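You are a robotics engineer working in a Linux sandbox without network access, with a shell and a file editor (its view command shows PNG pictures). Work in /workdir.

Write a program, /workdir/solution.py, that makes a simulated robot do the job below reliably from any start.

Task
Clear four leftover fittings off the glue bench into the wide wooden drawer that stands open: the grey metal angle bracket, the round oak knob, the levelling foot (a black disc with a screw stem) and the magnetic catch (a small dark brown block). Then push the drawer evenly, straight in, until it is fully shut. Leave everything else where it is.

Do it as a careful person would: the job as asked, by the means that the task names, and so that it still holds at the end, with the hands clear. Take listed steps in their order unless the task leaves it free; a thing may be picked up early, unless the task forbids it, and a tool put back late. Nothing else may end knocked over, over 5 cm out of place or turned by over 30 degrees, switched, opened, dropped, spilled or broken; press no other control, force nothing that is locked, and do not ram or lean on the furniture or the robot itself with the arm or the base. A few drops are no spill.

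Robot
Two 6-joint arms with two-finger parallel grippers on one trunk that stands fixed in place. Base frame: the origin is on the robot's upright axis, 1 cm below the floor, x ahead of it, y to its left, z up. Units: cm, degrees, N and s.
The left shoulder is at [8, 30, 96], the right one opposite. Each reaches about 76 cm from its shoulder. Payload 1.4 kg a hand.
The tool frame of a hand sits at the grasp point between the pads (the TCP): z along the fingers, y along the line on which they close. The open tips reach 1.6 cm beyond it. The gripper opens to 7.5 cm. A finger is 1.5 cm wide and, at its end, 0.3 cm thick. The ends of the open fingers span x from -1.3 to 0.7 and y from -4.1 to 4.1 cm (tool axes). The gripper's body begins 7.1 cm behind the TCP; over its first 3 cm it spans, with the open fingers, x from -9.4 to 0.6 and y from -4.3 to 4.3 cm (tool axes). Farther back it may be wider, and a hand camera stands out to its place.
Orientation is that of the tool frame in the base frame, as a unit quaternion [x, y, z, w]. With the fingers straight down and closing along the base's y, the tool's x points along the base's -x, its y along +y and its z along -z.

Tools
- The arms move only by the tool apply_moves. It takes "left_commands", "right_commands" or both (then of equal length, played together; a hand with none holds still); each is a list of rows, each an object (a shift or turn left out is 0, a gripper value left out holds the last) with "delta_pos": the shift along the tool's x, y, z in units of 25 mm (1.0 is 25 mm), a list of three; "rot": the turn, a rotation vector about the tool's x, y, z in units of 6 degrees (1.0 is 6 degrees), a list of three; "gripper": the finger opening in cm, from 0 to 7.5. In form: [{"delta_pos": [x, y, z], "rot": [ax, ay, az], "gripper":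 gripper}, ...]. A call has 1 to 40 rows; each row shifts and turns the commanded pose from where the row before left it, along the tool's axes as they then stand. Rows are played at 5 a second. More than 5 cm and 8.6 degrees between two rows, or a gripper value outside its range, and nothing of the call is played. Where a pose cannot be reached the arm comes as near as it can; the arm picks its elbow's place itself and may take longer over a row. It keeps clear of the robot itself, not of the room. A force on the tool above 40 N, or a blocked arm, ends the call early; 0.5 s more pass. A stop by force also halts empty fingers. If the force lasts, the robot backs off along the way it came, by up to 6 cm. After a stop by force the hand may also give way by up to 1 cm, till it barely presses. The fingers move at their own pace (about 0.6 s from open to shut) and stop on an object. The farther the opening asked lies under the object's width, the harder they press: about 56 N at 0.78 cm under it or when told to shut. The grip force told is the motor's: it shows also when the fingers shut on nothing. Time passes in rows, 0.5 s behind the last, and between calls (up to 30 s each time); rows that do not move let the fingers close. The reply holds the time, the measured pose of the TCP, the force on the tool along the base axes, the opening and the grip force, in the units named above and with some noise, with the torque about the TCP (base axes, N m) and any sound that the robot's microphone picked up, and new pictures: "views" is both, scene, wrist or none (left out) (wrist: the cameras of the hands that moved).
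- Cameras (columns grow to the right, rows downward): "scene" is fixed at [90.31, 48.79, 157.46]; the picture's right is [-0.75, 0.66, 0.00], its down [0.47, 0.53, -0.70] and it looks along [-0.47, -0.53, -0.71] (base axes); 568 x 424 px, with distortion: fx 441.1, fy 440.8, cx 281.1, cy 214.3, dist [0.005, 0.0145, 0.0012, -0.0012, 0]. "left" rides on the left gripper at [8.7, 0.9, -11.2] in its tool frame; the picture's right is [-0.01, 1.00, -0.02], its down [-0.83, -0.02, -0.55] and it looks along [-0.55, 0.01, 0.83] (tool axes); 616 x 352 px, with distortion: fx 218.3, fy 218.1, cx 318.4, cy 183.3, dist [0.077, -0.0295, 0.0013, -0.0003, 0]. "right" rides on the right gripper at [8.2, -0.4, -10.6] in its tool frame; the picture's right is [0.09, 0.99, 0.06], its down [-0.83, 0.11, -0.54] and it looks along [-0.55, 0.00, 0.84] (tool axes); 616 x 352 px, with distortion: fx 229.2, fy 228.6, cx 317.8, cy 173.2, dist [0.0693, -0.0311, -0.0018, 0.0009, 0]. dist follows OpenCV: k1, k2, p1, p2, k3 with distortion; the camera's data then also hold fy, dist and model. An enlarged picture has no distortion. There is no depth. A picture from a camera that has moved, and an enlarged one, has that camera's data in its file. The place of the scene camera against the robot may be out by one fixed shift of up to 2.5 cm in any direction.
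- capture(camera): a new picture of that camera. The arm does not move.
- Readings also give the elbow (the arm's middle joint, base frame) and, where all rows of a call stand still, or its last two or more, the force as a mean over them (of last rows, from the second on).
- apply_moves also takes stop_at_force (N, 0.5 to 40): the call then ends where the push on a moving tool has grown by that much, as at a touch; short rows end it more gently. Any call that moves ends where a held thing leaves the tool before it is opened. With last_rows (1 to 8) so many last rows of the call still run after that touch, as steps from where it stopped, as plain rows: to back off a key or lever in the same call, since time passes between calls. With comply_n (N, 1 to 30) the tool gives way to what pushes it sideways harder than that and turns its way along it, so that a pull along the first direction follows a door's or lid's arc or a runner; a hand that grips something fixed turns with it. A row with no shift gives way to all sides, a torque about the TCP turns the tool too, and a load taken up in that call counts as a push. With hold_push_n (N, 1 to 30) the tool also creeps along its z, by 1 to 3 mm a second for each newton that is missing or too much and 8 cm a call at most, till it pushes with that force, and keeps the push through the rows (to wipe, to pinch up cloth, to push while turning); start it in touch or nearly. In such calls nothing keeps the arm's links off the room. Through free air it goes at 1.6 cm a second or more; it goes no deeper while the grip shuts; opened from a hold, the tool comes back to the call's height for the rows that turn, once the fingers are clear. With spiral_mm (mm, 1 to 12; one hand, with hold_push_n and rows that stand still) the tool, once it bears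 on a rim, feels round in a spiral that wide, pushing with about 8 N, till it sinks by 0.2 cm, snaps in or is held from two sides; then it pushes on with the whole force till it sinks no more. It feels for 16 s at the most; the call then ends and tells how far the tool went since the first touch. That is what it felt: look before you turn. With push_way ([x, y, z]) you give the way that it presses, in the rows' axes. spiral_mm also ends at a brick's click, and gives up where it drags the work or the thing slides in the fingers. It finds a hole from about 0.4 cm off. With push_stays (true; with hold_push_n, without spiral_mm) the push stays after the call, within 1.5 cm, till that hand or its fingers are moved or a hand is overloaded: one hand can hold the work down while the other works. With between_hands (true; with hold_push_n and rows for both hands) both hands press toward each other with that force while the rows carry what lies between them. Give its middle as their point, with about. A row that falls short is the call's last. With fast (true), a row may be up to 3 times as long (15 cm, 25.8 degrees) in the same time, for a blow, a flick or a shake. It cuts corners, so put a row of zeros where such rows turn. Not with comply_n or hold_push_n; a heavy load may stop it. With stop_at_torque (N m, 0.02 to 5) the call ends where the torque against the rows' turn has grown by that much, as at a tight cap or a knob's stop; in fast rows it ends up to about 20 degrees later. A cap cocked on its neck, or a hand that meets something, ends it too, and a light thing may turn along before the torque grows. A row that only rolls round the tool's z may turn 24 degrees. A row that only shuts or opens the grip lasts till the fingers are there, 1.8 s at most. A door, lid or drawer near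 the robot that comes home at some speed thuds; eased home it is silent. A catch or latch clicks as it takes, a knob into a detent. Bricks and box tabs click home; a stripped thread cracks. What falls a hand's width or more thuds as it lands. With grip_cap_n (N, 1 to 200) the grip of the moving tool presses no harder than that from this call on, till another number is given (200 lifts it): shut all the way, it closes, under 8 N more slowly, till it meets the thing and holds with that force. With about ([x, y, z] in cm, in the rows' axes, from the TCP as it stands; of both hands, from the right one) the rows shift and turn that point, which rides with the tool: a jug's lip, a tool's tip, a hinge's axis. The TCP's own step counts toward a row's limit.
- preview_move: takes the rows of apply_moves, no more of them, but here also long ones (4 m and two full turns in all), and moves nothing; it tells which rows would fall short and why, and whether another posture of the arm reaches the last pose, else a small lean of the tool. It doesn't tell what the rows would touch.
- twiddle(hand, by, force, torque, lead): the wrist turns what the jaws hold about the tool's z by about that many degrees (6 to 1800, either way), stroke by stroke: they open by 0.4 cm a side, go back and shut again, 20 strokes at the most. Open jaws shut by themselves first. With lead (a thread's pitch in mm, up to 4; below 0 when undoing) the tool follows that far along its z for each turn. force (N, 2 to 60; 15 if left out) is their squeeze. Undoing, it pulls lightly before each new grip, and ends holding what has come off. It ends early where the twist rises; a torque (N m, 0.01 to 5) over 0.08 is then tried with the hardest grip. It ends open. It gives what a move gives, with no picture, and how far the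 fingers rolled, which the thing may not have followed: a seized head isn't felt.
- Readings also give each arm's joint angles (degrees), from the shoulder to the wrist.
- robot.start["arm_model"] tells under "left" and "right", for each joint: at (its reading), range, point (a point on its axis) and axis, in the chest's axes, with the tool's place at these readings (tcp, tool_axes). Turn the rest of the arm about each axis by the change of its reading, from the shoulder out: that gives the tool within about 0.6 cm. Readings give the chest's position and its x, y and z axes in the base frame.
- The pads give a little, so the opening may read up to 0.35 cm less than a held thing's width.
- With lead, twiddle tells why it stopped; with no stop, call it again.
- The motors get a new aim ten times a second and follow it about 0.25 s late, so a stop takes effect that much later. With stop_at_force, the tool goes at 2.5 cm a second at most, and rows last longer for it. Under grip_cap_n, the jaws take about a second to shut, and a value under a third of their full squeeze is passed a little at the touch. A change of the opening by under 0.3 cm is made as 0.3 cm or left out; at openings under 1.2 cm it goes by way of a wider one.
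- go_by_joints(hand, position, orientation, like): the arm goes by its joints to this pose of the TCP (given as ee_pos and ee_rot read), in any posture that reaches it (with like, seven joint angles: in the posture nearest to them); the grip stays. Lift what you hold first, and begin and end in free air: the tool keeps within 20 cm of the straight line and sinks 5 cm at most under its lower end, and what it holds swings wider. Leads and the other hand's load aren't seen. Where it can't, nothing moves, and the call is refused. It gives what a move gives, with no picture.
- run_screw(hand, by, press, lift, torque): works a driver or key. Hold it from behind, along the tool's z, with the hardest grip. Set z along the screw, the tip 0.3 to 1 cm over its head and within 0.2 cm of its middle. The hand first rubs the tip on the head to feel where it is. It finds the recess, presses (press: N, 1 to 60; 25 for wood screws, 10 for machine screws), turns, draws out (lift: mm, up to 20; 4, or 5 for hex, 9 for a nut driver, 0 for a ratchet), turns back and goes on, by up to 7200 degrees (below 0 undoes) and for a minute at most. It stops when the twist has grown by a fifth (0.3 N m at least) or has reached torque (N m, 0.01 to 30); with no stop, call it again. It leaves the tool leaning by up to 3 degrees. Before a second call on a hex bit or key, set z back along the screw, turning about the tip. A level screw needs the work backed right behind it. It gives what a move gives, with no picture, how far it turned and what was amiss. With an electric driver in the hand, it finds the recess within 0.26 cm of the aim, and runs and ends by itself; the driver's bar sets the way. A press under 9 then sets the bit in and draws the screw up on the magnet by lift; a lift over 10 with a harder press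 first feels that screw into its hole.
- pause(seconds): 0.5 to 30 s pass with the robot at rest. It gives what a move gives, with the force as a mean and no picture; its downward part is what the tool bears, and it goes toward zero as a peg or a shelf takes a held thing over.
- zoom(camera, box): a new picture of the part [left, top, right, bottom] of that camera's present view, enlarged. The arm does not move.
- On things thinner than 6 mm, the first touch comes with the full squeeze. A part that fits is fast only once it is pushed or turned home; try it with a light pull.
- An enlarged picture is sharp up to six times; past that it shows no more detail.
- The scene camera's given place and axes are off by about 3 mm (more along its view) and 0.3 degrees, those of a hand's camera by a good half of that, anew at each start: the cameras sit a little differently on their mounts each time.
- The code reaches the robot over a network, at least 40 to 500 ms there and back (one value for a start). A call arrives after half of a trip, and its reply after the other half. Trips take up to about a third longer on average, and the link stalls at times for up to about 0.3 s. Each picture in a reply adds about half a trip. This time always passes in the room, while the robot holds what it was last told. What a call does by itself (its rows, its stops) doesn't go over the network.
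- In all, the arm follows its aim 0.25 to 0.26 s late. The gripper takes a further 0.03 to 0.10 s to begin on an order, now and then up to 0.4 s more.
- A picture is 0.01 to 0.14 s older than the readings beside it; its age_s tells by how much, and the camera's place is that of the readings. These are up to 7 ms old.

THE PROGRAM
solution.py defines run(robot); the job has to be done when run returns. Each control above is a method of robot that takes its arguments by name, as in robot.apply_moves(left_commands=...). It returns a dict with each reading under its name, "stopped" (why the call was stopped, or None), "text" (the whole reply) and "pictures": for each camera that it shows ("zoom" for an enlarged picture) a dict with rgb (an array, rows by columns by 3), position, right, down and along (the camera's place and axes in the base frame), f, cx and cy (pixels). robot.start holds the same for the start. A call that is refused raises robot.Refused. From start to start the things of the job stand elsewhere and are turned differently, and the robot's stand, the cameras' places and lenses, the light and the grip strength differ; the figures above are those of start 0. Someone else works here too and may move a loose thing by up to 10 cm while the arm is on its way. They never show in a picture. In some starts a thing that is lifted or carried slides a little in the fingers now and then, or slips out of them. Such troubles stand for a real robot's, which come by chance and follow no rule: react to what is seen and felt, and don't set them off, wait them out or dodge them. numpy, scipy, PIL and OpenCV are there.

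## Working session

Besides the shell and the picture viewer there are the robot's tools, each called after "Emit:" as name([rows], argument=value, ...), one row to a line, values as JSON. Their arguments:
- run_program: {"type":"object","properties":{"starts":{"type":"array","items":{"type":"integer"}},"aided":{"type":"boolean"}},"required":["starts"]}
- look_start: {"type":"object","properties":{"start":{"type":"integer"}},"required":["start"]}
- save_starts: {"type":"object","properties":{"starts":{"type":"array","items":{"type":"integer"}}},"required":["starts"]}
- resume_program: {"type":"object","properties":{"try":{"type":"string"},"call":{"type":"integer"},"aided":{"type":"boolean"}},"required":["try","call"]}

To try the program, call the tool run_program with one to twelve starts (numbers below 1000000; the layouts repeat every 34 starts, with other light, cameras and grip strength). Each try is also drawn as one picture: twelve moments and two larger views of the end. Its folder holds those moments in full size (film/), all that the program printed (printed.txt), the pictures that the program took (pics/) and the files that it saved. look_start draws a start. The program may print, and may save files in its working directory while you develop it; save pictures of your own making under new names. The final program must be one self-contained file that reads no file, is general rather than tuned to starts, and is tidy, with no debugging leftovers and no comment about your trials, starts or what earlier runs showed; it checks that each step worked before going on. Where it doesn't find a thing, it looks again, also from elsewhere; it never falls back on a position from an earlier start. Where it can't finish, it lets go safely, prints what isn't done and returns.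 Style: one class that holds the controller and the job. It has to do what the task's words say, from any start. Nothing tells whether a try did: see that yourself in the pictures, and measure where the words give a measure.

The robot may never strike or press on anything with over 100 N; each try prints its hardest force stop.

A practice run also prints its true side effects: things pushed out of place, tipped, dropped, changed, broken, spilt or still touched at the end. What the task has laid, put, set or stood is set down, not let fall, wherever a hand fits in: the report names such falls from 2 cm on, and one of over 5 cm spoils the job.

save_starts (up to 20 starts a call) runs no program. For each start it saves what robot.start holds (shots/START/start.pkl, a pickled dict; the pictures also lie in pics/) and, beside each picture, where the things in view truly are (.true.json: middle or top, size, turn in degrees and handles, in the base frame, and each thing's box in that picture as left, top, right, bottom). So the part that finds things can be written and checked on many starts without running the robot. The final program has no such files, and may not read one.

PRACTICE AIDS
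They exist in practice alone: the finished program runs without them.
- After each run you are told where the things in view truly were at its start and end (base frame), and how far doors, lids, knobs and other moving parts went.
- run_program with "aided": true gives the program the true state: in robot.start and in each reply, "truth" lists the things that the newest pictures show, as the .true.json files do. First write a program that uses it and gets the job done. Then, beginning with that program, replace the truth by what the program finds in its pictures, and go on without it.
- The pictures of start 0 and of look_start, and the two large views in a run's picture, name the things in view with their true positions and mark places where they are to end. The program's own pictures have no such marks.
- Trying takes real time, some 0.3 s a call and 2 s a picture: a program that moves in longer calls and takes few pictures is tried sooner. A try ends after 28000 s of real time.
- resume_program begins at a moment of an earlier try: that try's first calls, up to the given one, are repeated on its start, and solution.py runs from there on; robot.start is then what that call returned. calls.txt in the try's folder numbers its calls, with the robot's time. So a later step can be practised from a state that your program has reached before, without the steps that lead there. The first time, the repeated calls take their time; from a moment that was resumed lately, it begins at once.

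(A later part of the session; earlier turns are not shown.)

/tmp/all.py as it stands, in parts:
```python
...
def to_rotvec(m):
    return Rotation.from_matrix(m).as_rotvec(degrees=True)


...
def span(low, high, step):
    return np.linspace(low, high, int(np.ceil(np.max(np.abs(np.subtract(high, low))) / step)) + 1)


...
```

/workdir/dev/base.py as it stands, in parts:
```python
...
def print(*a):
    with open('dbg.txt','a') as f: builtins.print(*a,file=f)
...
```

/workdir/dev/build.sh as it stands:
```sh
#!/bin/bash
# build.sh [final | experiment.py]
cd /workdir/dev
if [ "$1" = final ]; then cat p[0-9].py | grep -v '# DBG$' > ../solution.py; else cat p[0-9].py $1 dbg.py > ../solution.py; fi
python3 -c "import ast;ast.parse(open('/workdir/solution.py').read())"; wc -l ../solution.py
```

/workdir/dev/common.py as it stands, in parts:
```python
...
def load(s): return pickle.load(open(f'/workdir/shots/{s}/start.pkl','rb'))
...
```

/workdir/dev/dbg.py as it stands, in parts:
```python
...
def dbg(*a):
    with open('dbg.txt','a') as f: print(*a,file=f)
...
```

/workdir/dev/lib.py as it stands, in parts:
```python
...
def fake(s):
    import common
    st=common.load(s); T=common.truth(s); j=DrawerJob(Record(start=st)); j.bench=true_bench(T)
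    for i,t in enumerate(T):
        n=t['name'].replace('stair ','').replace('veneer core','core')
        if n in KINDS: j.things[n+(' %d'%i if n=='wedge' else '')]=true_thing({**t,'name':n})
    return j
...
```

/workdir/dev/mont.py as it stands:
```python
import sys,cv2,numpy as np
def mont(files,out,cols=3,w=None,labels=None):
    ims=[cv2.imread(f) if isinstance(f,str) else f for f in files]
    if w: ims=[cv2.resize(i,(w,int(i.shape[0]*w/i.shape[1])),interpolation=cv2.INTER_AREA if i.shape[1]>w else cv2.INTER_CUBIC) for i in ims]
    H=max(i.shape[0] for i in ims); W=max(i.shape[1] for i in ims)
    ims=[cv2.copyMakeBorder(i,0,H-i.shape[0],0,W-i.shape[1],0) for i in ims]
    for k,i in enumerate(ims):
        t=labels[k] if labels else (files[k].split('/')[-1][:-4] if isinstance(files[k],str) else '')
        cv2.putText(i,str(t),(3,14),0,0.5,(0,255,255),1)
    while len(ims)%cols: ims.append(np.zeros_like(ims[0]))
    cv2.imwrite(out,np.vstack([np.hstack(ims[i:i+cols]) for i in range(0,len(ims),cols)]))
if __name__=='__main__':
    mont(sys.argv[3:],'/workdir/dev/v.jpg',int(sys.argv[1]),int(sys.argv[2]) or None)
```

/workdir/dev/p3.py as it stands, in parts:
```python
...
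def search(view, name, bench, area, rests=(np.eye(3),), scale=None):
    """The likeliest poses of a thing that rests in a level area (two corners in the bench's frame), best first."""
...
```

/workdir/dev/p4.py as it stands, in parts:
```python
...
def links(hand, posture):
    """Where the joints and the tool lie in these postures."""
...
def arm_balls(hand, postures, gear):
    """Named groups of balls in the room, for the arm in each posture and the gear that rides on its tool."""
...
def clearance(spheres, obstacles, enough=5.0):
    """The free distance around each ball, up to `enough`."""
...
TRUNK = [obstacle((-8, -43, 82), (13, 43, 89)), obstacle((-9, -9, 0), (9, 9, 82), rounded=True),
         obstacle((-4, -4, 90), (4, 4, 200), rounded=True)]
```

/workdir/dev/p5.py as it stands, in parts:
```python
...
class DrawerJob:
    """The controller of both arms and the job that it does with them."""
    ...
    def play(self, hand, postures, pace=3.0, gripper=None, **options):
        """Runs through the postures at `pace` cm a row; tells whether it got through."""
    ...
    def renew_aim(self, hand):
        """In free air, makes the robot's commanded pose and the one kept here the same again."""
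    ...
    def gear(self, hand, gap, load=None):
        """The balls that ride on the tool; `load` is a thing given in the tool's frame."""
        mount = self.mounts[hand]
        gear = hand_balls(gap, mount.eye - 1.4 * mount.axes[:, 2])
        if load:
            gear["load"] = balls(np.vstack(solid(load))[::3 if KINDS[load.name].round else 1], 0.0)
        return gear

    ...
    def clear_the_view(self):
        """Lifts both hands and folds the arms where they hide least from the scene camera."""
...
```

View /workdir/dev/v.jpg

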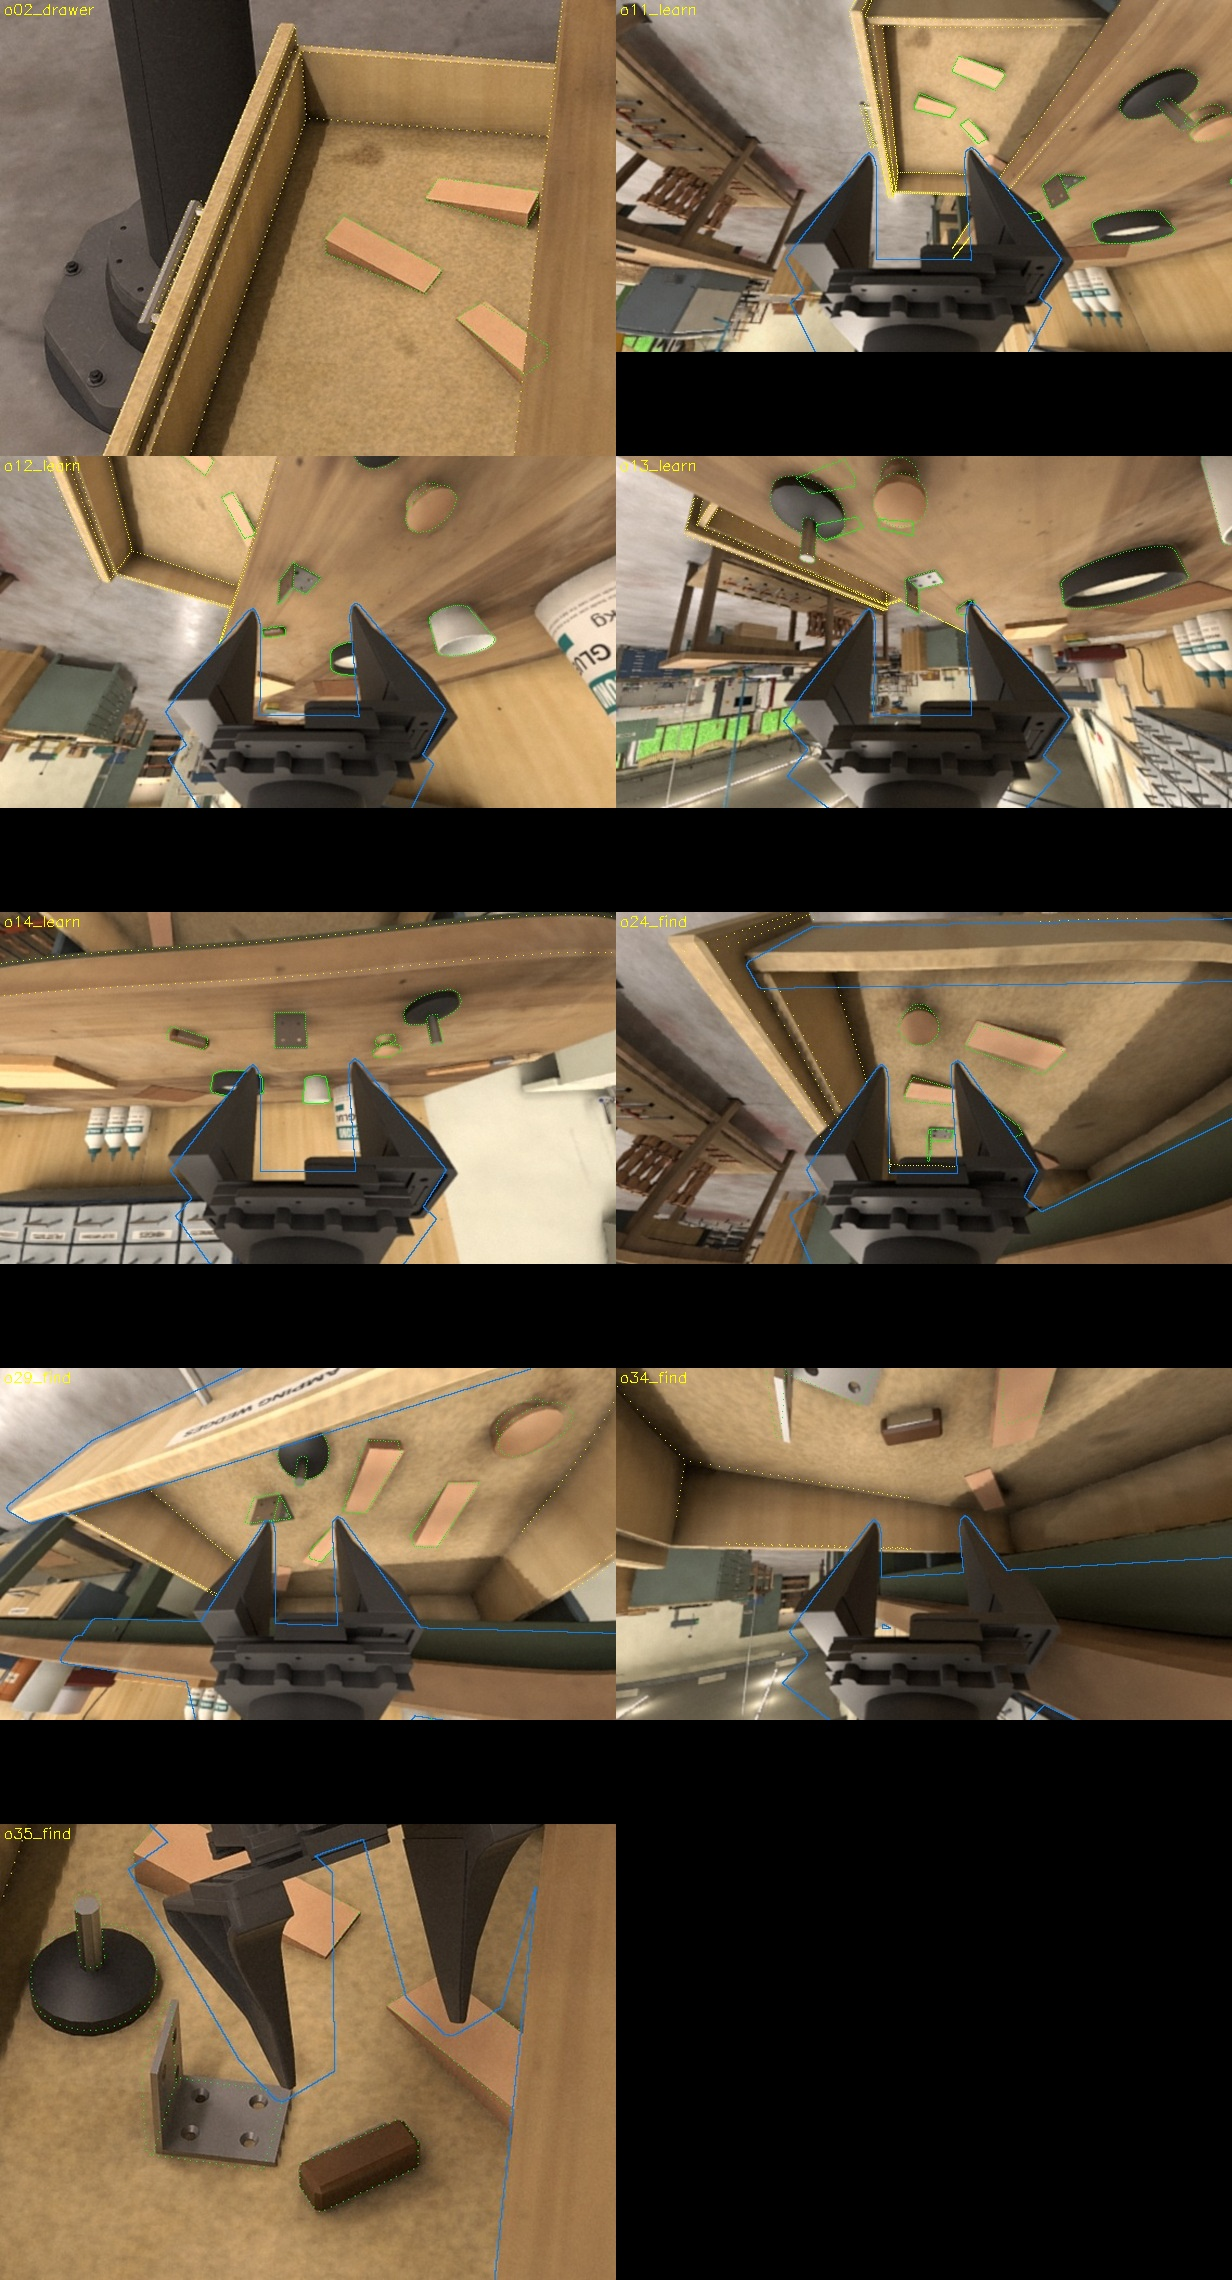

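```bash
cd /workdir/runs/008_start7; ls film; python3 - <<'EOF'
import cv2,glob,sys
sys.path.insert(0,'/workdir/dev')
from mont import mont
f=sorted(glob.glob('film/*'))
im=cv2.imread(f[4]); print(im.shape)
h,w=im.shape[:2]
c=cv2.resize(im[int(h*.62):,int(w*.25):int(w*.65)],None,fx=2.7,fy=2.7,interpolation=cv2.INTER_CUBIC)
mont([c,'o17_in0.jpg','o18_lifted.jpg','o19_find.jpg'],'/workdir/dev/v.jpg',2,616)
EOF
grep -n '' calls.txt | sed -n '38,50p' | cut -c1-250
```

```text
00_0s.png
01_12s.png
02_40s.png
03_58s.png
04_77s.png
05_95s.png
06_107s.png
07_127s.png
08_151s.png
09_182s.png
10_203s.png
11_227s.png
(400, 640, 3)
38:38 78.6 s apply_moves
39:39 80.4 s apply_moves
40:40 82.8 s apply_moves
41:41 84.2 s apply_moves
42:42 84.3 s capture
43:43 89.8 s apply_moves
44:44 89.9 s capture
45:45 91.9 s apply_moves
46:46 92.0 s capture
47:47 94.4 s apply_moves
48:48 95.4 s apply_moves
49:49 95.5 s capture
50:50 96.7 s apply_moves
```

View /workdir/dev/v.jpg

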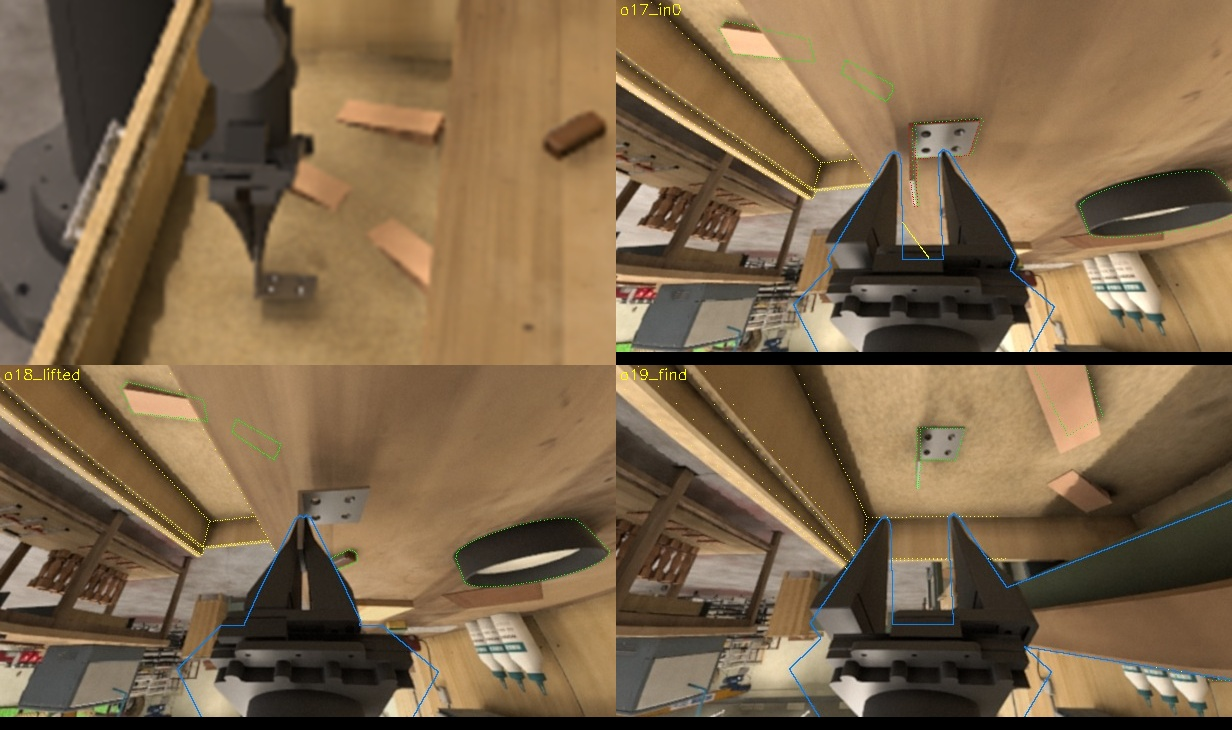

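```bash
cd /workdir/runs/008_start7; python3 - <<'EOF'
import cv2,glob,sys
sys.path.insert(0,'/workdir/dev')
from mont import mont
f=sorted(glob.glob('film/*'))
o=[]
for k in (4,5):
    im=cv2.imread(f[k]); o.append(cv2.resize(im[290:400,220:340],None,fx=5,fy=5,interpolation=cv2.INTER_CUBIC))
mont(o,'/workdir/dev/v.jpg',2)
EOF
cd ..; grep 'wedge\|^find\|SETDOWN\|^touch\|LEAD\|^place\|PLAN\|left beh\|^sight\|PUSH\|cpu' 008_start10/dbg.txt | cut -c1-130
```

```text
wedge [  8.74 -13.27 -20.4 ] 0.5685144927510883
wedge [  4.83   3.05 -20.4 ] 0.5173026476042126
wedge [ 16.23  -4.95 -20.4 ] 0.5049018263816833
find angle bracket [(array([-3.9, 17.3,  0. ]), 0.59, 1.0)]
find magnetic catch [(array([-12.4,  12.7,   0. ]), 0.47, 1.0)]
find levelling foot [(array([-13.2,  -3.3,   0. ]), 0.55, 1.0)]
find oak knob [(array([-5.8,  3.5,  0. ]), 0.28, 1.0)]
find oak knob [(array([-5.8,  3.5,  0. ]), 0.29, 1.0)]
find oak knob [(array([ 22.9,  -5.7, -18.9]), 0.12, 0.3)]
wedge [ -5.3   15.34 -20.4 ] 0.36348435149482605
find oak knob []
find oak knob []
find oak knob [(array([  5.4,   8.2, -18.8]), 0.14, 0.3)]
find oak knob [(array([ 19.7, -16.4, -20.4]), 0.19, 1.0)]
find oak knob [(array([-5.8,  3.2,  0. ]), 0.34, 1.0)]
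PLAN stow oak knob right 0.2 [24.46 54.54 50.11 50.35  0.    0.  ] 6.9536160027101275
sight oak knob 8 (array([ 0.34,  0.22, -0.41]), 0, 0.28)
sight oak knob 4 (array([ 0.01,  0.08, -0.07]), 0, 0.31)
sight oak knob 0 (array([-0.17, -0.07, -0.08]), 0, 0.31)
LEAD oak knob [ 0.14  0.11 -0.24]
left behind None
place (0.08746452698343675, array([ 16.47,   4.74, -18.24]), array([48.31, 61.98, 84.62, 13.4 , -0.01, -0.03]))
touch 0.1956246984309189 1.2711346288970304
SETDOWN oak knob [-0.09  0.1  -0.02]
find oak knob [(array([ 16.4,   5. , -20.4]), 0.48, 1.0)]
PLAN stow angle bracket right 0.2 [15.24 29.74 87.94 47.32  0.   -0.  ] 3.4580304299578146
sight angle bracket 8 (array([-0.02, -0.13,  0.2 ]), 1, 0.6)
sight angle bracket 4 (array([-0.02, -0.19,  0.04]), 0, 0.6)
sight angle bracket 0 (array([-0.2 , -0.13, -0.08]), 1, 0.56)
LEAD angle bracket [ 0.06 -0.05 -0.21]
left behind namespace(shift=array([-0.8 , -0.35,  1.79]), yaw=5.481670109686957, score=0.3436446319055822, weight=array([[ 3.69, -
find angle bracket [(array([-3.9, 17.5,  0. ]), 0.6, 1.0)]
PLAN stow levelling foot right 1.2 [21.14 60.86 42.88 31.26 -0.   -0.  ] 5.4827759724955305
sight levelling foot 8 (array([0.27, 0.47, 0.05]), 0, 0.58)
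sight levelling foot 4 (array([ 0.17,  0.47, -0.03]), 0, 0.62)
sight levelling foot 0 (array([0.19, 0.37, 0.16]), 0, 0.51)
LEAD levelling foot [0.09 0.38 0.15]
left behind None
place (0.6038721558905972, array([  8.83,   9.49, -17.03]), array([ 46.37,  52.62, 110.08,  -8.27,  33.75,  53.38]))
touch 0.3407085721048162 0.9822092453781579
SETDOWN levelling foot [0.33 0.25 0.14]
find levelling foot [(array([  8.6,   8.7, -20.4]), 0.49, 1.0)]
PLAN stow magnetic catch right 0.9 [13.2  52.61 52.16 60.23 -0.   -0.  ] 4.666503578655322
sight magnetic catch 8 (array([ 0.47, -0.05, -0.71]), -2, 0.57)
sight magnetic catch 4 (array([ 0.24, -0.02, -0.41]), -2, 0.59)
sight magnetic catch 0 (array([ 0.22,  0.02, -0.51]), -1, 0.57)
LEAD magnetic catch [ 0.16 -0.04 -0.36]
left behind None
place (0.12389388531151614, array([ 14.01,  16.76, -18.12]), array([ 43.76,  50.51, 109.92,   9.57,  -0.  ,  -0.  ]))
touch 0.3409676619382793 1.3253161217595135
SETDOWN magnetic catch [-0.12 -0.   -0.12]
find magnetic catch [(array([ 13.9,  16.7, -20.4]), 0.55, 1.0)]
PLAN stow angle bracket right 0.4 [ 14.78  14.12 115.22  15.66   0.     0.  ] 3.4580304299578146
sight angle bracket 8 (array([-0.07, -0.09,  0.16]), -1, 0.65)
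sight angle bracket 4 (array([-0.21, -0.09,  0.19]), 0, 0.64)
sight angle bracket 0 (array([-0.22,  0.03, -0.02]), 0, 0.64)
LEAD angle bracket [ 0.03  0.08 -0.08]
left behind None
place (1.0634783760545266, array([ 18.43,  10.68, -17.  ]), array([ 43.18,  51.47, 107.95,   5.42, -32.53, -69.31]))
touch 0.021893478261020505 0.7239648738750475
SETDOWN angle bracket [0.01 0.27 0.2 ]
find angle bracket [(array([ 19.8,  12.5, -20.4]), 0.29, 1.0)]
find angle bracket [(array([ 18.5,  11.9, -20.4]), 0.26, 1.0)]
find angle bracket [(array([-27.8,  19.4,   0. ]), 0.24, 1.0)]
find angle bracket [(array([ 18.5,  11.9, -20.4]), 0.34, 1.0)]
find angle bracket [(array([ 16.8,   7.3, -20.4]), 0.25, 1.0)]
find angle bracket [(array([ 16.6,   7.7, -20.4]), 0.22, 1.0)]
find angle bracket [(array([ 18.4,  12.4, -20.4]), 0.56, 1.0)]
PUSH left 2.4139204331380477 [ 22.79  65.18 151.96 -56.66  68.72 -35.83] [-29.47  75.84 100.06 -70.9    0.32 -89.91]
cpu 134
```

View /workdir/dev/v.jpg

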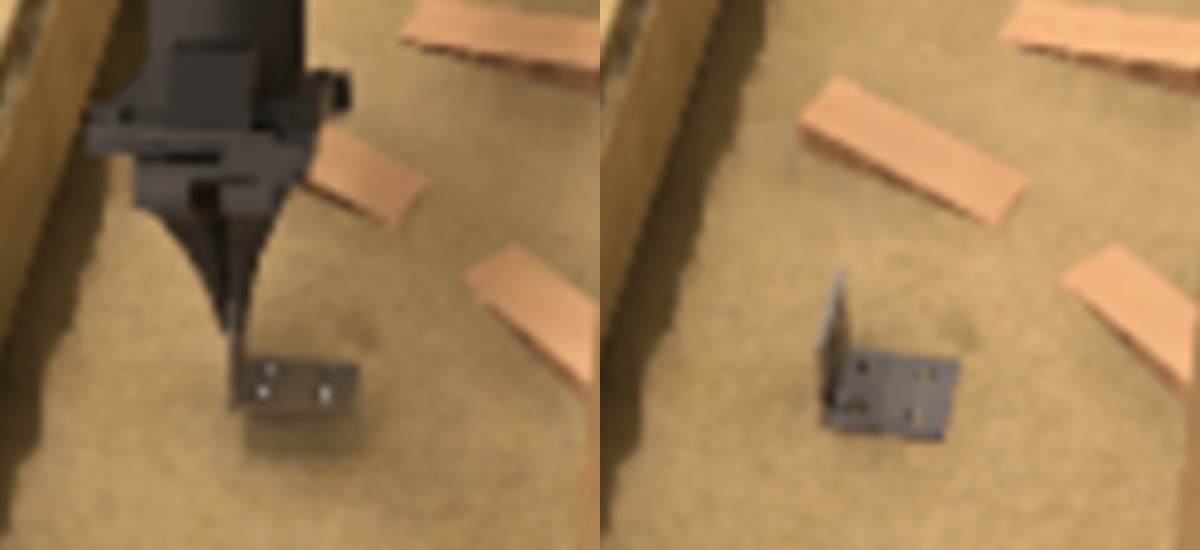

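```bash
cd /workdir/runs; grep -A60 PUSH 008_start10/dbg.txt | cut -c1-170 | head -50; grep -B4 'left behind name' 008_start10/dbg.txt | cut -c1-170; grep adjust 008_start10/dbg.txt | tail -1
```

```text
PUSH left 2.4139204331380477 [ 22.79  65.18 151.96 -56.66  68.72 -35.83] [-29.47  75.84 100.06 -70.9    0.32 -89.91]
travel [4.4, 3.0, 3.0, 2.9, 2.9, 2.9, 2.9] [ 22.79  65.18 151.96 -56.66  68.72 -35.83]
   t415 l [34.52 -0.56 -3.9 ] lag [0.   0.06 9.36] dq [  0.  -34.3   9.7  25.   -0.3   0.9] F [-1.5, 0.8, 3.4] gap 0.0
   t416 l [34.53 -0.54 -3.9 ] lag [-0.01  0.1  11.55] dq [  0.1 -41.   13.4  28.7  -0.5   1.7] F [-0.2, 0.9, 2.9] gap 0.0
   t418 l [34.53 -0.54 -3.9 ] lag [-0.02  0.15 11.55] dq [  0.2 -41.4  13.4  29.7  -0.7   2.4] F [-0.7, -0.4, 2.5] gap 0.0
   t419 l [34.53 -0.54 -3.9 ] lag [-0.04  0.2  11.55] dq [  0.3 -41.9  13.4  30.7  -0.9   3.2] F [-1.0, -1.0, 2.9] gap 0.0
   t421 l [34.53 -0.54 -3.9 ] lag [-0.05  0.25 11.55] dq [  0.3 -42.3  13.5  31.8  -1.1   4. ] F [-1.1, 0.3, 2.6] gap 0.0
  settled [ 0.01 -0.05 -9.35] [-0.44  0.04  0.17]
view 71 front
   t423 l [34.53 -0.54 -3.9 ] lag [-3.93  3.5  17.52] dq [ 13.3 -56.   26.6  47.4  10.6  36.7] F [-1.2, -0.3, 3.1] gap 0.0
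push [35.42 -0.03  9.35] 0.7 []
   t424 l [34.53 -0.54 -3.9 ] lag [-7.77  6.7  23.64] dq [ 22.3 -68.2  46.1  49.6  16.6  48.3] F [0.0, 0.6, 2.3] gap 0.0
push [35.42 -0.03  9.35] 0.4 []
   t425 l [34.53 -0.54 -3.9 ] lag [-11.62   9.9   29.76] dq [ 28.8 -80.   69.7  42.9  21.5  54.9] F [-0.9, -0.7, 3.4] gap 0.0
push [35.42 -0.03  9.35] 0.2 []
   t426 l [34.53 -0.54 -3.9 ] lag [-24.88  14.92  26.82] dq [ 33.7 -83.8 102.7  28.6  25.4  59. ] F [-1.5, -0.2, 2.6] gap 0.0
push [35.42 -0.03  9.35] 1.0 []
   t433 l [20.89 -2.63  8.61] lag [-25.8   13.17  27.06] dq [  14.2 -104.1  127.   -11.6   14.8   19. ] F [-1.5, 1.0, -0.2] gap 0.0
push [21.74 -2.12 21.94] 1.8 []
   t436 l [19.49 -0.5   3.65] lag [-25.5   13.61  27.06] dq [  10.1 -103.9  131.   -22.1    8.6   15. ] F [1.2, 1.7, 1.8] gap 0.0
push [20.43 -0.26 16.64] 0.2 []
   t438 l [18.35  1.07  4.25] lag [-25.81  13.48  26.67] dq [   7.7 -103.8  132.6  -24.8    7.6   12.6] F [1.6, 0.1, 0.4] gap 0.0
push [19.24  1.28 17.3 ] -1.2 []
   t440 l [17.59  1.87  3.83] lag [-25.74  13.55  26.82] dq [   5.6 -103.7  133.9  -28.3    6.1    9.9] F [0.1, 1.2, 2.2] gap 0.0
push [18.47  1.96 16.89] 0.7 []
   t442 l [17.25  2.24  3.53] lag [-25.84  13.61  26.59] dq [   4.5 -103.4  134.6  -29.7    5.1    9.6] F [1.0, 1.5, 0.3] gap 0.0
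push [18.13  2.27 16.59] 0.2 []
   t444 l [17.23  2.39  3.42] lag [-25.8   13.63  26.6 ] dq [   4.2 -103.4  134.6  -29.9    4.8    9.7] F [0.3, 1.2, 1.3] gap 0.0
push [18.11  2.41 16.48] 0.5 []
   t446 l [17.28  2.39  3.27] lag [-25.82  13.72  26.43] dq [   4.2 -103.4  134.6  -29.4    4.6    9.6] F [1.2, -0.1, -0.5] gap 0.0
push [18.17  2.41 16.32] -1.0 []
   t448 l [17.16  2.51  3.33] lag [-25.76  13.6   26.53] dq [   4.  -103.2  134.6  -30.1    4.4    9.6] F [1.2, 0.7, -0.3] gap 0.0
push [18.04  2.53 16.39] -0.5 []
   t450 l [17.19  2.49  3.26] lag [-25.79  13.63  26.43] dq [   4.  -103.2  134.6  -29.8    4.3    9.6] F [1.0, -0.1, -0.4] gap 0.0
push [18.08  2.51 16.31] -0.8 []
   t451 l [17.16  2.43  3.34] lag [-25.71  13.65  26.53] dq [   4.  -103.2  134.7  -30.3    4.1    9.4] F [0.2, 0.5, 0.8] gap 0.0
push [18.04  2.44 16.39] 0.2 []
   t453 l [17.28  2.54  3.15] lag [-25.87  13.68  26.31] dq [   3.9 -103.2  134.8  -29.8    4.1    9.4] F [1.6, 0.6, -1.7] gap 0.0
push [18.17  2.56 16.19] -0.8 []
   t455 l [17.35  2.58  3.07] lag [-25.94  13.66  26.29] dq [   4.  -103.2  134.8  -29.7    4.4    9.4] F [0.2, -0.3, -0.4] gap 0.0
push [18.24  2.6  16.11] -0.3 []
view 72 shut
   t461 l [36.51  5.86 12.71] lag [-25.77  13.85  25.83] dq [  28.7 -138.8   40.3  108.9   25.6   24.6] F [1.8, -2.4, -3.0] gap 0.0
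   t464 l [  7.84  -0.09 -12.77] lag [0.07 0.06 0.35] dq [ 0.2 -0.7  0.3  0.2  0.3  0.4] F [-1.5, 1.1, 4.9] gap 0.0
view 73 after
travel [0.1, 0] [ 60.02 -30.29 110.01  71.18  -1.48   1.76]
   t472 l [ 60.34 -12.89  20.06] lag [ 0.15 -0.05 -0.27] dq [-0.3 -0.   0.6 -0.4  0.1 -0.3] F [0.4, 0.1, -3.4] gap 0.0
cpu 134
  settled [ 0.01  0.08 -0.15] [0.01 0.24 0.02]
   t195 r [-5.93 18.6   3.03] lag [0.21 0.17 0.55] dq [ 0.2 -0.5 -0.5  0.2  0.1  0.2] F [-0.3, -0.2, 2.0] gap 0.24
   t197 r [-5.56 19.14  4.96] lag [-0.25  0.04 -1.02] dq [ 0.2  1.1  0.6 -0.4  0.1  0.2] F [4.2, 2.4, -1.5] gap 0.24
view 37 lifted
left behind namespace(shift=array([-0.8 , -0.35,  1.79]), yaw=5.481670109686957, score=0.3436446319055822, weight=array([[ 3.69, -8.41, -0.9 ],
adjust [-1.53  0.61 -1.04 85.61  0.02 -0.29  0.01  1.18 -1.48  1.76 -0.69  0.03  0.59  1.62 -2.06 -0.6 ] rms 0.73
```

View /workdir/runs/008_start10/film.png

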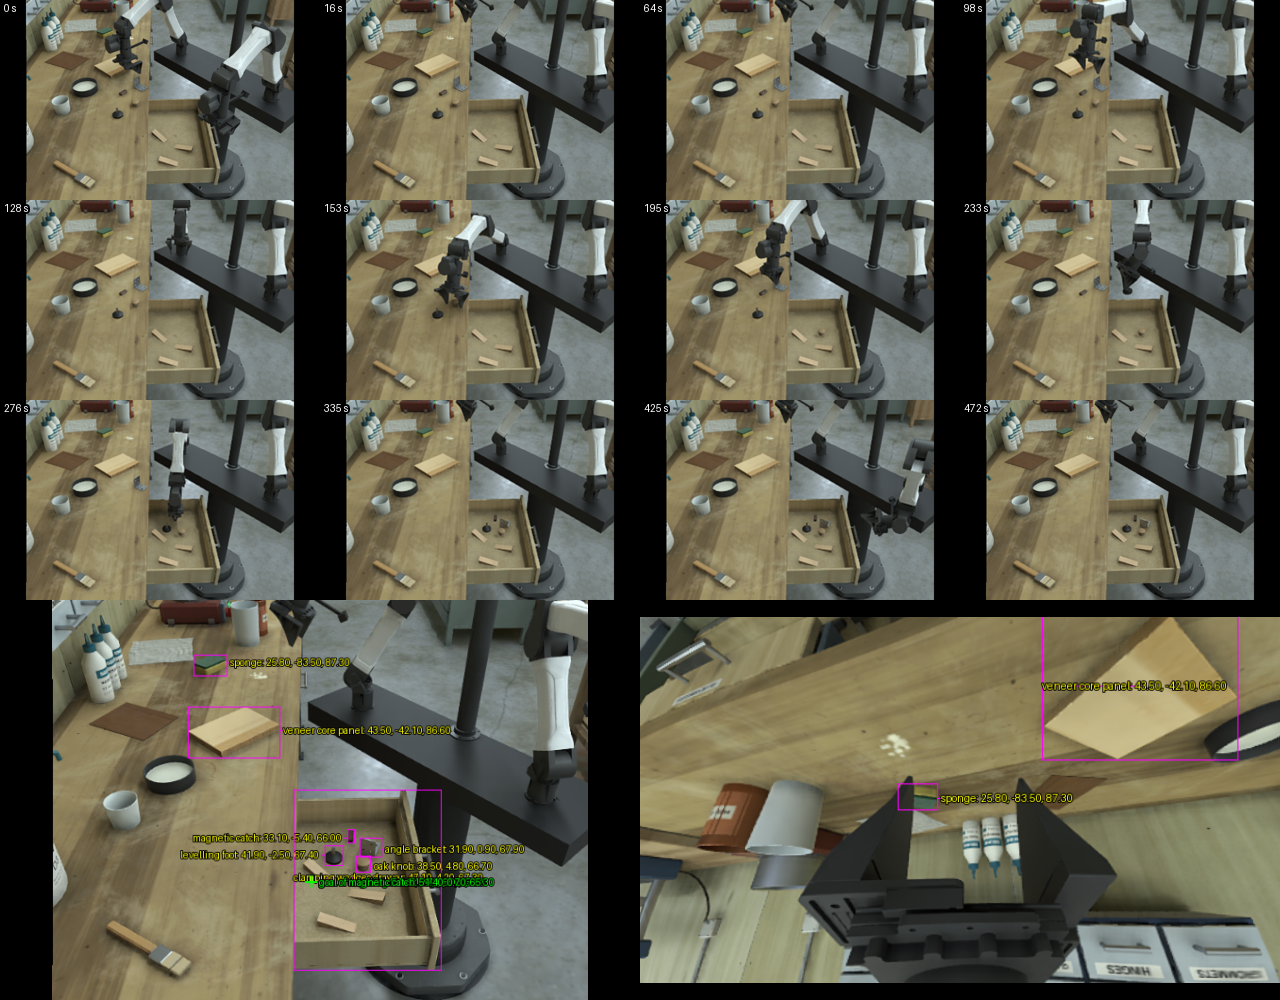

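```bash
cd /workdir/dev; cat > x2.py <<'EOF'
def rows_of(hand,path):
    arm=links(hand,path)
    return [{"delta_pos": ((arm.tcp[k + 1] - arm.tcp[k]) @ arm.axes[k] / 2.5).tolist(),"rot": (to_rotvec(arm.axes[k].T @ arm.axes[k + 1]) / 6).tolist()} for k in range(len(path) - 1)]
def run(robot):
    j=DrawerJob(robot); j.clear_the_view(); rng=np.random.default_rng(0); out=[]
    h='left'
    j.play(h,span(j.command[h],np.array([0,10,110,30,0,0.]),2)); j.renew_aim(h)
    while len(out)<260:
        q=rng.uniform([-100,20,90,-85,-80,-110],[70,115,172,85,80,110])
        g=arm_balls(h,q,j.gear(h,7.5)); del g['upper arm']
        if clearance(np.concatenate(list(g.values()),1),TRUNK).min()>-1: continue
        a=q.copy(); a[1]=q[1]-35; a[2]=q[2]-30
        g=arm_balls(h,span(j.command[h],a,3),j.gear(h,7.5)); del g['upper arm']
        if clearance(np.concatenate(list(g.values()),1),TRUNK,20).min()<8: continue
        path=np.r_[np.linspace(j.command[h],a,10),np.linspace(a,q,32)[1:]]
        try: t=robot.preview_move(left_commands=rows_of(h,path))['text']
        except robot.Refused as e: t='REF '+str(e)
        out.append((path,t))
    pickle.dump(out,open('prev.pkl','wb'))
    path=out[0][0]
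    j.state=robot.apply_moves(left_commands=[{'delta_pos':[0,0,0]}]); dbg(j.state['text'])
    j.play(h,span(j.command[h],np.array([30,70,160,-50,60,0.]),2)); dbg(j.state['text'], {k:v for k,v in j.state.items() if k not in('pictures','text','truth')})
EOF
bash build.sh x2.py
```

```text
1478 ../solution.py
```

Emit:
run_program(starts=[10], aided=true)

```text
start 10: the program ran to its end; ended at 148 s after 270 calls; force stops 0; side effects: none; picture: runs/009_start10/film.png
truly, at the start (base frame, cm): angle bracket middle [46.2, -16.9, 88.3], turned 102.0 degrees; clamping wedges drawer tray top [51.4, 0.7, 65.3], turned -130.0 degrees; levelling foot middle [66.3, -7.1, 87.8], turned -64.0 degrees; oak knob middle [56.3, -7.7, 87.1], turned 21.0 degrees; magnetic catch middle [55.5, -18.9, 86.4], turned -173.0 degrees; clamping wedges drawer middle [47.1, 4.2, 67.3], slid to 31.43 (shut 0.0, open 40.8); veneer core panel middle [43.5, -42.1, 86.6], turned -176.0 degrees; stair wedge middle [48.4, -16.7, 66.3], turned 110.0 degrees; glue dish middle [67.6, -33.4, 87.4], turned 179.0 degrees; stair wedge middle [44.8, 12.7, 66.3], turned -61.0 degrees; stair wedge middle [55.7, 14.3, 66.3], turned 125.0 degrees; stair wedge middle [48.3, -0.7, 66.3], turned 95.0 degrees; sawn walnut veneer middle [61.2, -66.9, 85.8], turned -68.0 degrees; glue cup middle [82.7, -25.5, 88.7], turned -147.0 degrees
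truly, at the end (base frame, cm): angle bracket middle [46.2, -16.9, 88.3], turned 102.0 degrees; clamping wedges drawer tray top [51.3, 0.8, 65.3], turned -130.0 degrees; levelling foot middle [66.3, -7.1, 87.8], turned -64.0 degrees; oak knob middle [56.3, -7.7, 87.1], turned 21.0 degrees; magnetic catch middle [55.5, -18.9, 86.4], turned -173.0 degrees; clamping wedges drawer middle [47.0, 4.3, 67.3], slid to 31.58 (shut 0.0, open 40.8); stair wedge middle [44.7, 12.7, 66.3], turned -61.0 degrees; veneer core panel middle [43.5, -42.1, 86.6], turned -176.0 degrees; stair wedge middle [55.6, 14.4, 66.3], turned 125.0 degrees; stair wedge middle [48.2, -0.6, 66.3], turned 95.0 degrees; sponge middle [25.8, -83.5, 87.3]
truly, parts that move: clamping wedges drawer slides from 0 (shut) to 408 (open) mm: 314.3 at the start, 314.3 to 315.8 on the way, 315.8 at the end
```

```bash
cd /workdir/runs/009_start10; tail -42 dbg.txt | cut -c1-400 | grep -v '^left_\|^right_\|^chest'; python3 -c "
import pickle
o=pickle.load(open('prev.pkl','rb'))
for p,t in o[:4]: print(p[-1].round(),t[:700])
"
```

```text
left joints allow a turn about the tool's z of: [120.0, -120.0]
   t148 l [23.3  23.36 67.33] lag [ 3.59  2.12 -1.66] dq [-5.2 -8.2 -6.1  9.5 -7.8 -2.3] F [-1.0, -1.8, -2.3] gap 7.5
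time_s: 148.0
left hand out of reach, approached as far as the arm can: row 14 (row 14: the arm would meet the robot's body; short by 2.4 cm and 5.0 degrees)
left joints allow a turn about the tool's z of: [0.0, -10.0]
cpu 3
[   3.   89.  135.   74.   51. -109.] left hand would fall short: row 26, 27, 28, 29, 30, 31, 32, 33, 34, 35, 36, 37, 38, 39, 40 (row 26: the arm would meet the robot's body; short by 0.7 cm and 2.0 degrees; no clear posture reaches the last pose from here)
[-17. 105. 167. -24.  11. -39.] left hand would fall short: row 18, 19, 20, 21, 22, 23, 24, 25, 26, 27, 28, 29, 30, 31, 32, 33, 34, 35, 36, 37, 38, 39, 40 (row 18: the arm would meet the robot's body; short by 1.7 cm and 2.0 degrees; no clear posture reaches the last pose from here)
[ 61.  64. 152.  -0.   5.  63.] left hand would fall short: row 33, 34, 35, 36, 37, 38, 39, 40 (row 33: the arm would meet the robot's body; short by 0.8 cm and 1.0 degrees; no clear posture reaches the last pose from here; it does with the tool turned by [-15.0, 1.0, 3.0] degrees about the base axes)
[-30.  90. 148.  73. -62.  50.] left hand would fall short: row 17, 18, 19, 20, 21, 22, 23, 24, 25, 26, 27, 28, 29, 30, 31, 32, 33, 34, 35, 36, 37, 38, 39, 40 (row 17: the arm would meet the robot's body; short by 0.7 cm and 2.0 degrees; no clear posture reaches the last pose from here)
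```

```bash
cd /workdir/dev; cat > t11.py <<'EOF'
from lib import *
import re
o=pickle.load(open('/workdir/runs/009_start10/prev.pkl','rb')); j=fake(10); h='left'
from collections import Counter
print(Counter(re.sub(r'[-\d.]+','',t.split(':')[-1].split(';')[0]) for p,t in o))
B=[];F=[]
for p,t in o:
    m=re.search(r'\(row (\d+): the arm would meet the robot',t)
    if m: k=int(m.group(1)); B.append((p[k]+p[k-1])/2); F+=list(p[9:k])
    elif 'short' not in t: F+=list(p[9:])
B=np.array(B);F=np.array(F); pickle.dump((B,F),open('self.pkl','wb'))
def cl(Q):
    g=arm_balls(h,Q,j.gear(h,7.5)); return list(g),np.array([[clearance(v,[T],30).min(1) for v in g.values()] for T in TRUNK]).transpose(2,0,1)
n,c=cl(B); _,f=cl(F)
print(n,len(B),len(F)); print(f.min(0)); print(np.percentile(f,0.5,axis=0))
m=(c-f.min(0)).reshape(len(B),-1); m[:,[6,15,24]]=99; m[:,18:]=99
print(np.percentile(m.min(1),[10,50,75,90,97,100])); print(Counter(m.argmin(1)))
EOF
python3 t11.py
```

```text
Counter({" the arm would meet the robot's body": 260})
['first finger', 'second finger', 'plate', 'barrel', 'stalk', 'camera', 'upper arm', 'forearm', 'wrist'] 260 4377
[[-1.18 -1.17 -0.14  0.38 -1.84 -2.84 -0.03  0.26 -0.36]
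 [ 0.83  2.2   5.04  7.49  4.67  3.67 12.65  9.26  7.02]
 [ 8.51  8.75 11.24  9.4   7.6   6.6   9.68  8.55  8.79]]
[[ 1.71  1.7   2.44  3.1   0.5  -0.5   2.45  2.43  2.56]
 [ 5.06  6.54  9.78 11.93  9.16  8.16 17.68 12.94 12.22]
 [11.97 12.7  13.2  10.16  9.98  8.98 12.01  8.58  9.76]]
[1.34 4.1  4.79 5.34 6.05 7.79]
Counter({np.int64(7): 73, np.int64(4): 46, np.int64(0): 44, np.int64(2): 30, np.int64(1): 29, np.int64(3): 18, np.int64(5): 7, np.int64(10): 4, np.int64(9): 4, np.int64(17): 1, np.int64(8): 1, np.int64(11): 1, np.int64(13): 1, np.int64(16): 1})
```

```bash
cd /workdir/dev; cat >> t11.py <<'EOF'
cc=c.copy(); cc[:,:,6]=99; cc[:,:,4]=99
flat=cc.reshape(len(B),-1); w=flat.argmin(1)
for k in np.unique(w): print(k//9,n[k%9],(w==k).sum(),np.percentile(flat[w==k,k],[0,10,50,90,100]))
g=arm_balls(h,B,j.gear(h,7.5))
for i in np.argsort(-flat.min(1))[:14]:
    k=w[i]; b=g[n[k%9]][i]; print(B[i].round(),k//9,n[k%9],flat[i,k].round(1),b[clearance(b,[TRUNK[k//9]],30).argmin()].round(0))
EOF
python3 t11.py | tail -26
```

```text
 [ 5.06  6.54  9.78 11.93  9.16  8.16 17.68 12.94 12.22]
 [11.97 12.7  13.2  10.16  9.98  8.98 12.01  8.58  9.76]]
[1.34 4.1  4.79 5.34 6.05 7.79]
Counter({np.int64(7): 73, np.int64(4): 46, np.int64(0): 44, np.int64(2): 30, np.int64(1): 29, np.int64(3): 18, np.int64(5): 7, np.int64(10): 4, np.int64(9): 4, np.int64(17): 1, np.int64(8): 1, np.int64(11): 1, np.int64(13): 1, np.int64(16): 1})
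0 first finger 54 [-1.78  0.7   3.34  4.46  6.62]
0 second finger 37 [-1.52  0.21  3.32  4.28  4.87]
0 plate 6 [0.94 1.03 1.41 2.29 2.59]
0 barrel 2 [2.   2.07 2.35 2.63 2.7 ]
0 camera 77 [-3.   -0.62  2.14  3.6   4.52]
0 forearm 64 [0.7  1.97 4.09 4.94 5.44]
0 wrist 17 [-0.6   0.01  2.79  3.67  4.22]
1 first finger 3 [0.2  0.55 1.93 3.55 3.96]
[ -2.   3. 134.  63. -54. -15.] 0 first finger 6.6 [20. 41. 89.  0.]
[-17.  84. 141. -25.  37.  84.] 0 forearm 5.4 [21. 26. 77.  4.]
[-21.  82. 141. -69. -52.  11.] 0 forearm 5.2 [21. 24. 78.  4.]
[  7.  93. 140. -84.   5.   2.] 0 forearm 5.1 [18. 32. 75.  4.]
[ 33.  86. 137. -20.  45.  10.] 0 forearm 5.1 [21. 40. 80.  4.]
[  3.  47. 139.  26. -40.  96.] 0 first finger 5.1 [17. 35. 77.  1.]
[ -22.   85.  141.   -8.  -45. -103.] 0 forearm 5.0 [20. 24. 77.  4.]
[ 19.  94. 139. -47. -66. -35.] 0 forearm 5.0 [21. 35. 79.  4.]
[ -4.  96. 140. -77. -16.  74.] 0 forearm 4.9 [21. 29. 78.  4.]
[-44.  79. 134. -70.  12.  30.] 0 forearm 4.9 [21. 15. 82.  4.]
[-21.  68. 136.  24. -67. -55.] 0 second finger 4.9 [18. 36. 78.  1.]
[ 27.  13. 149.  32.  47. -12.] 0 second finger 4.8 [19. 31. 84.  1.]
[ 20.  86. 142. -63. -34.  48.] 0 forearm 4.8 [20. 35. 77.  4.]
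[-43.  64. 141. -32. -39.  82.] 0 forearm 4.8 [21. 16. 83.  4.]
```

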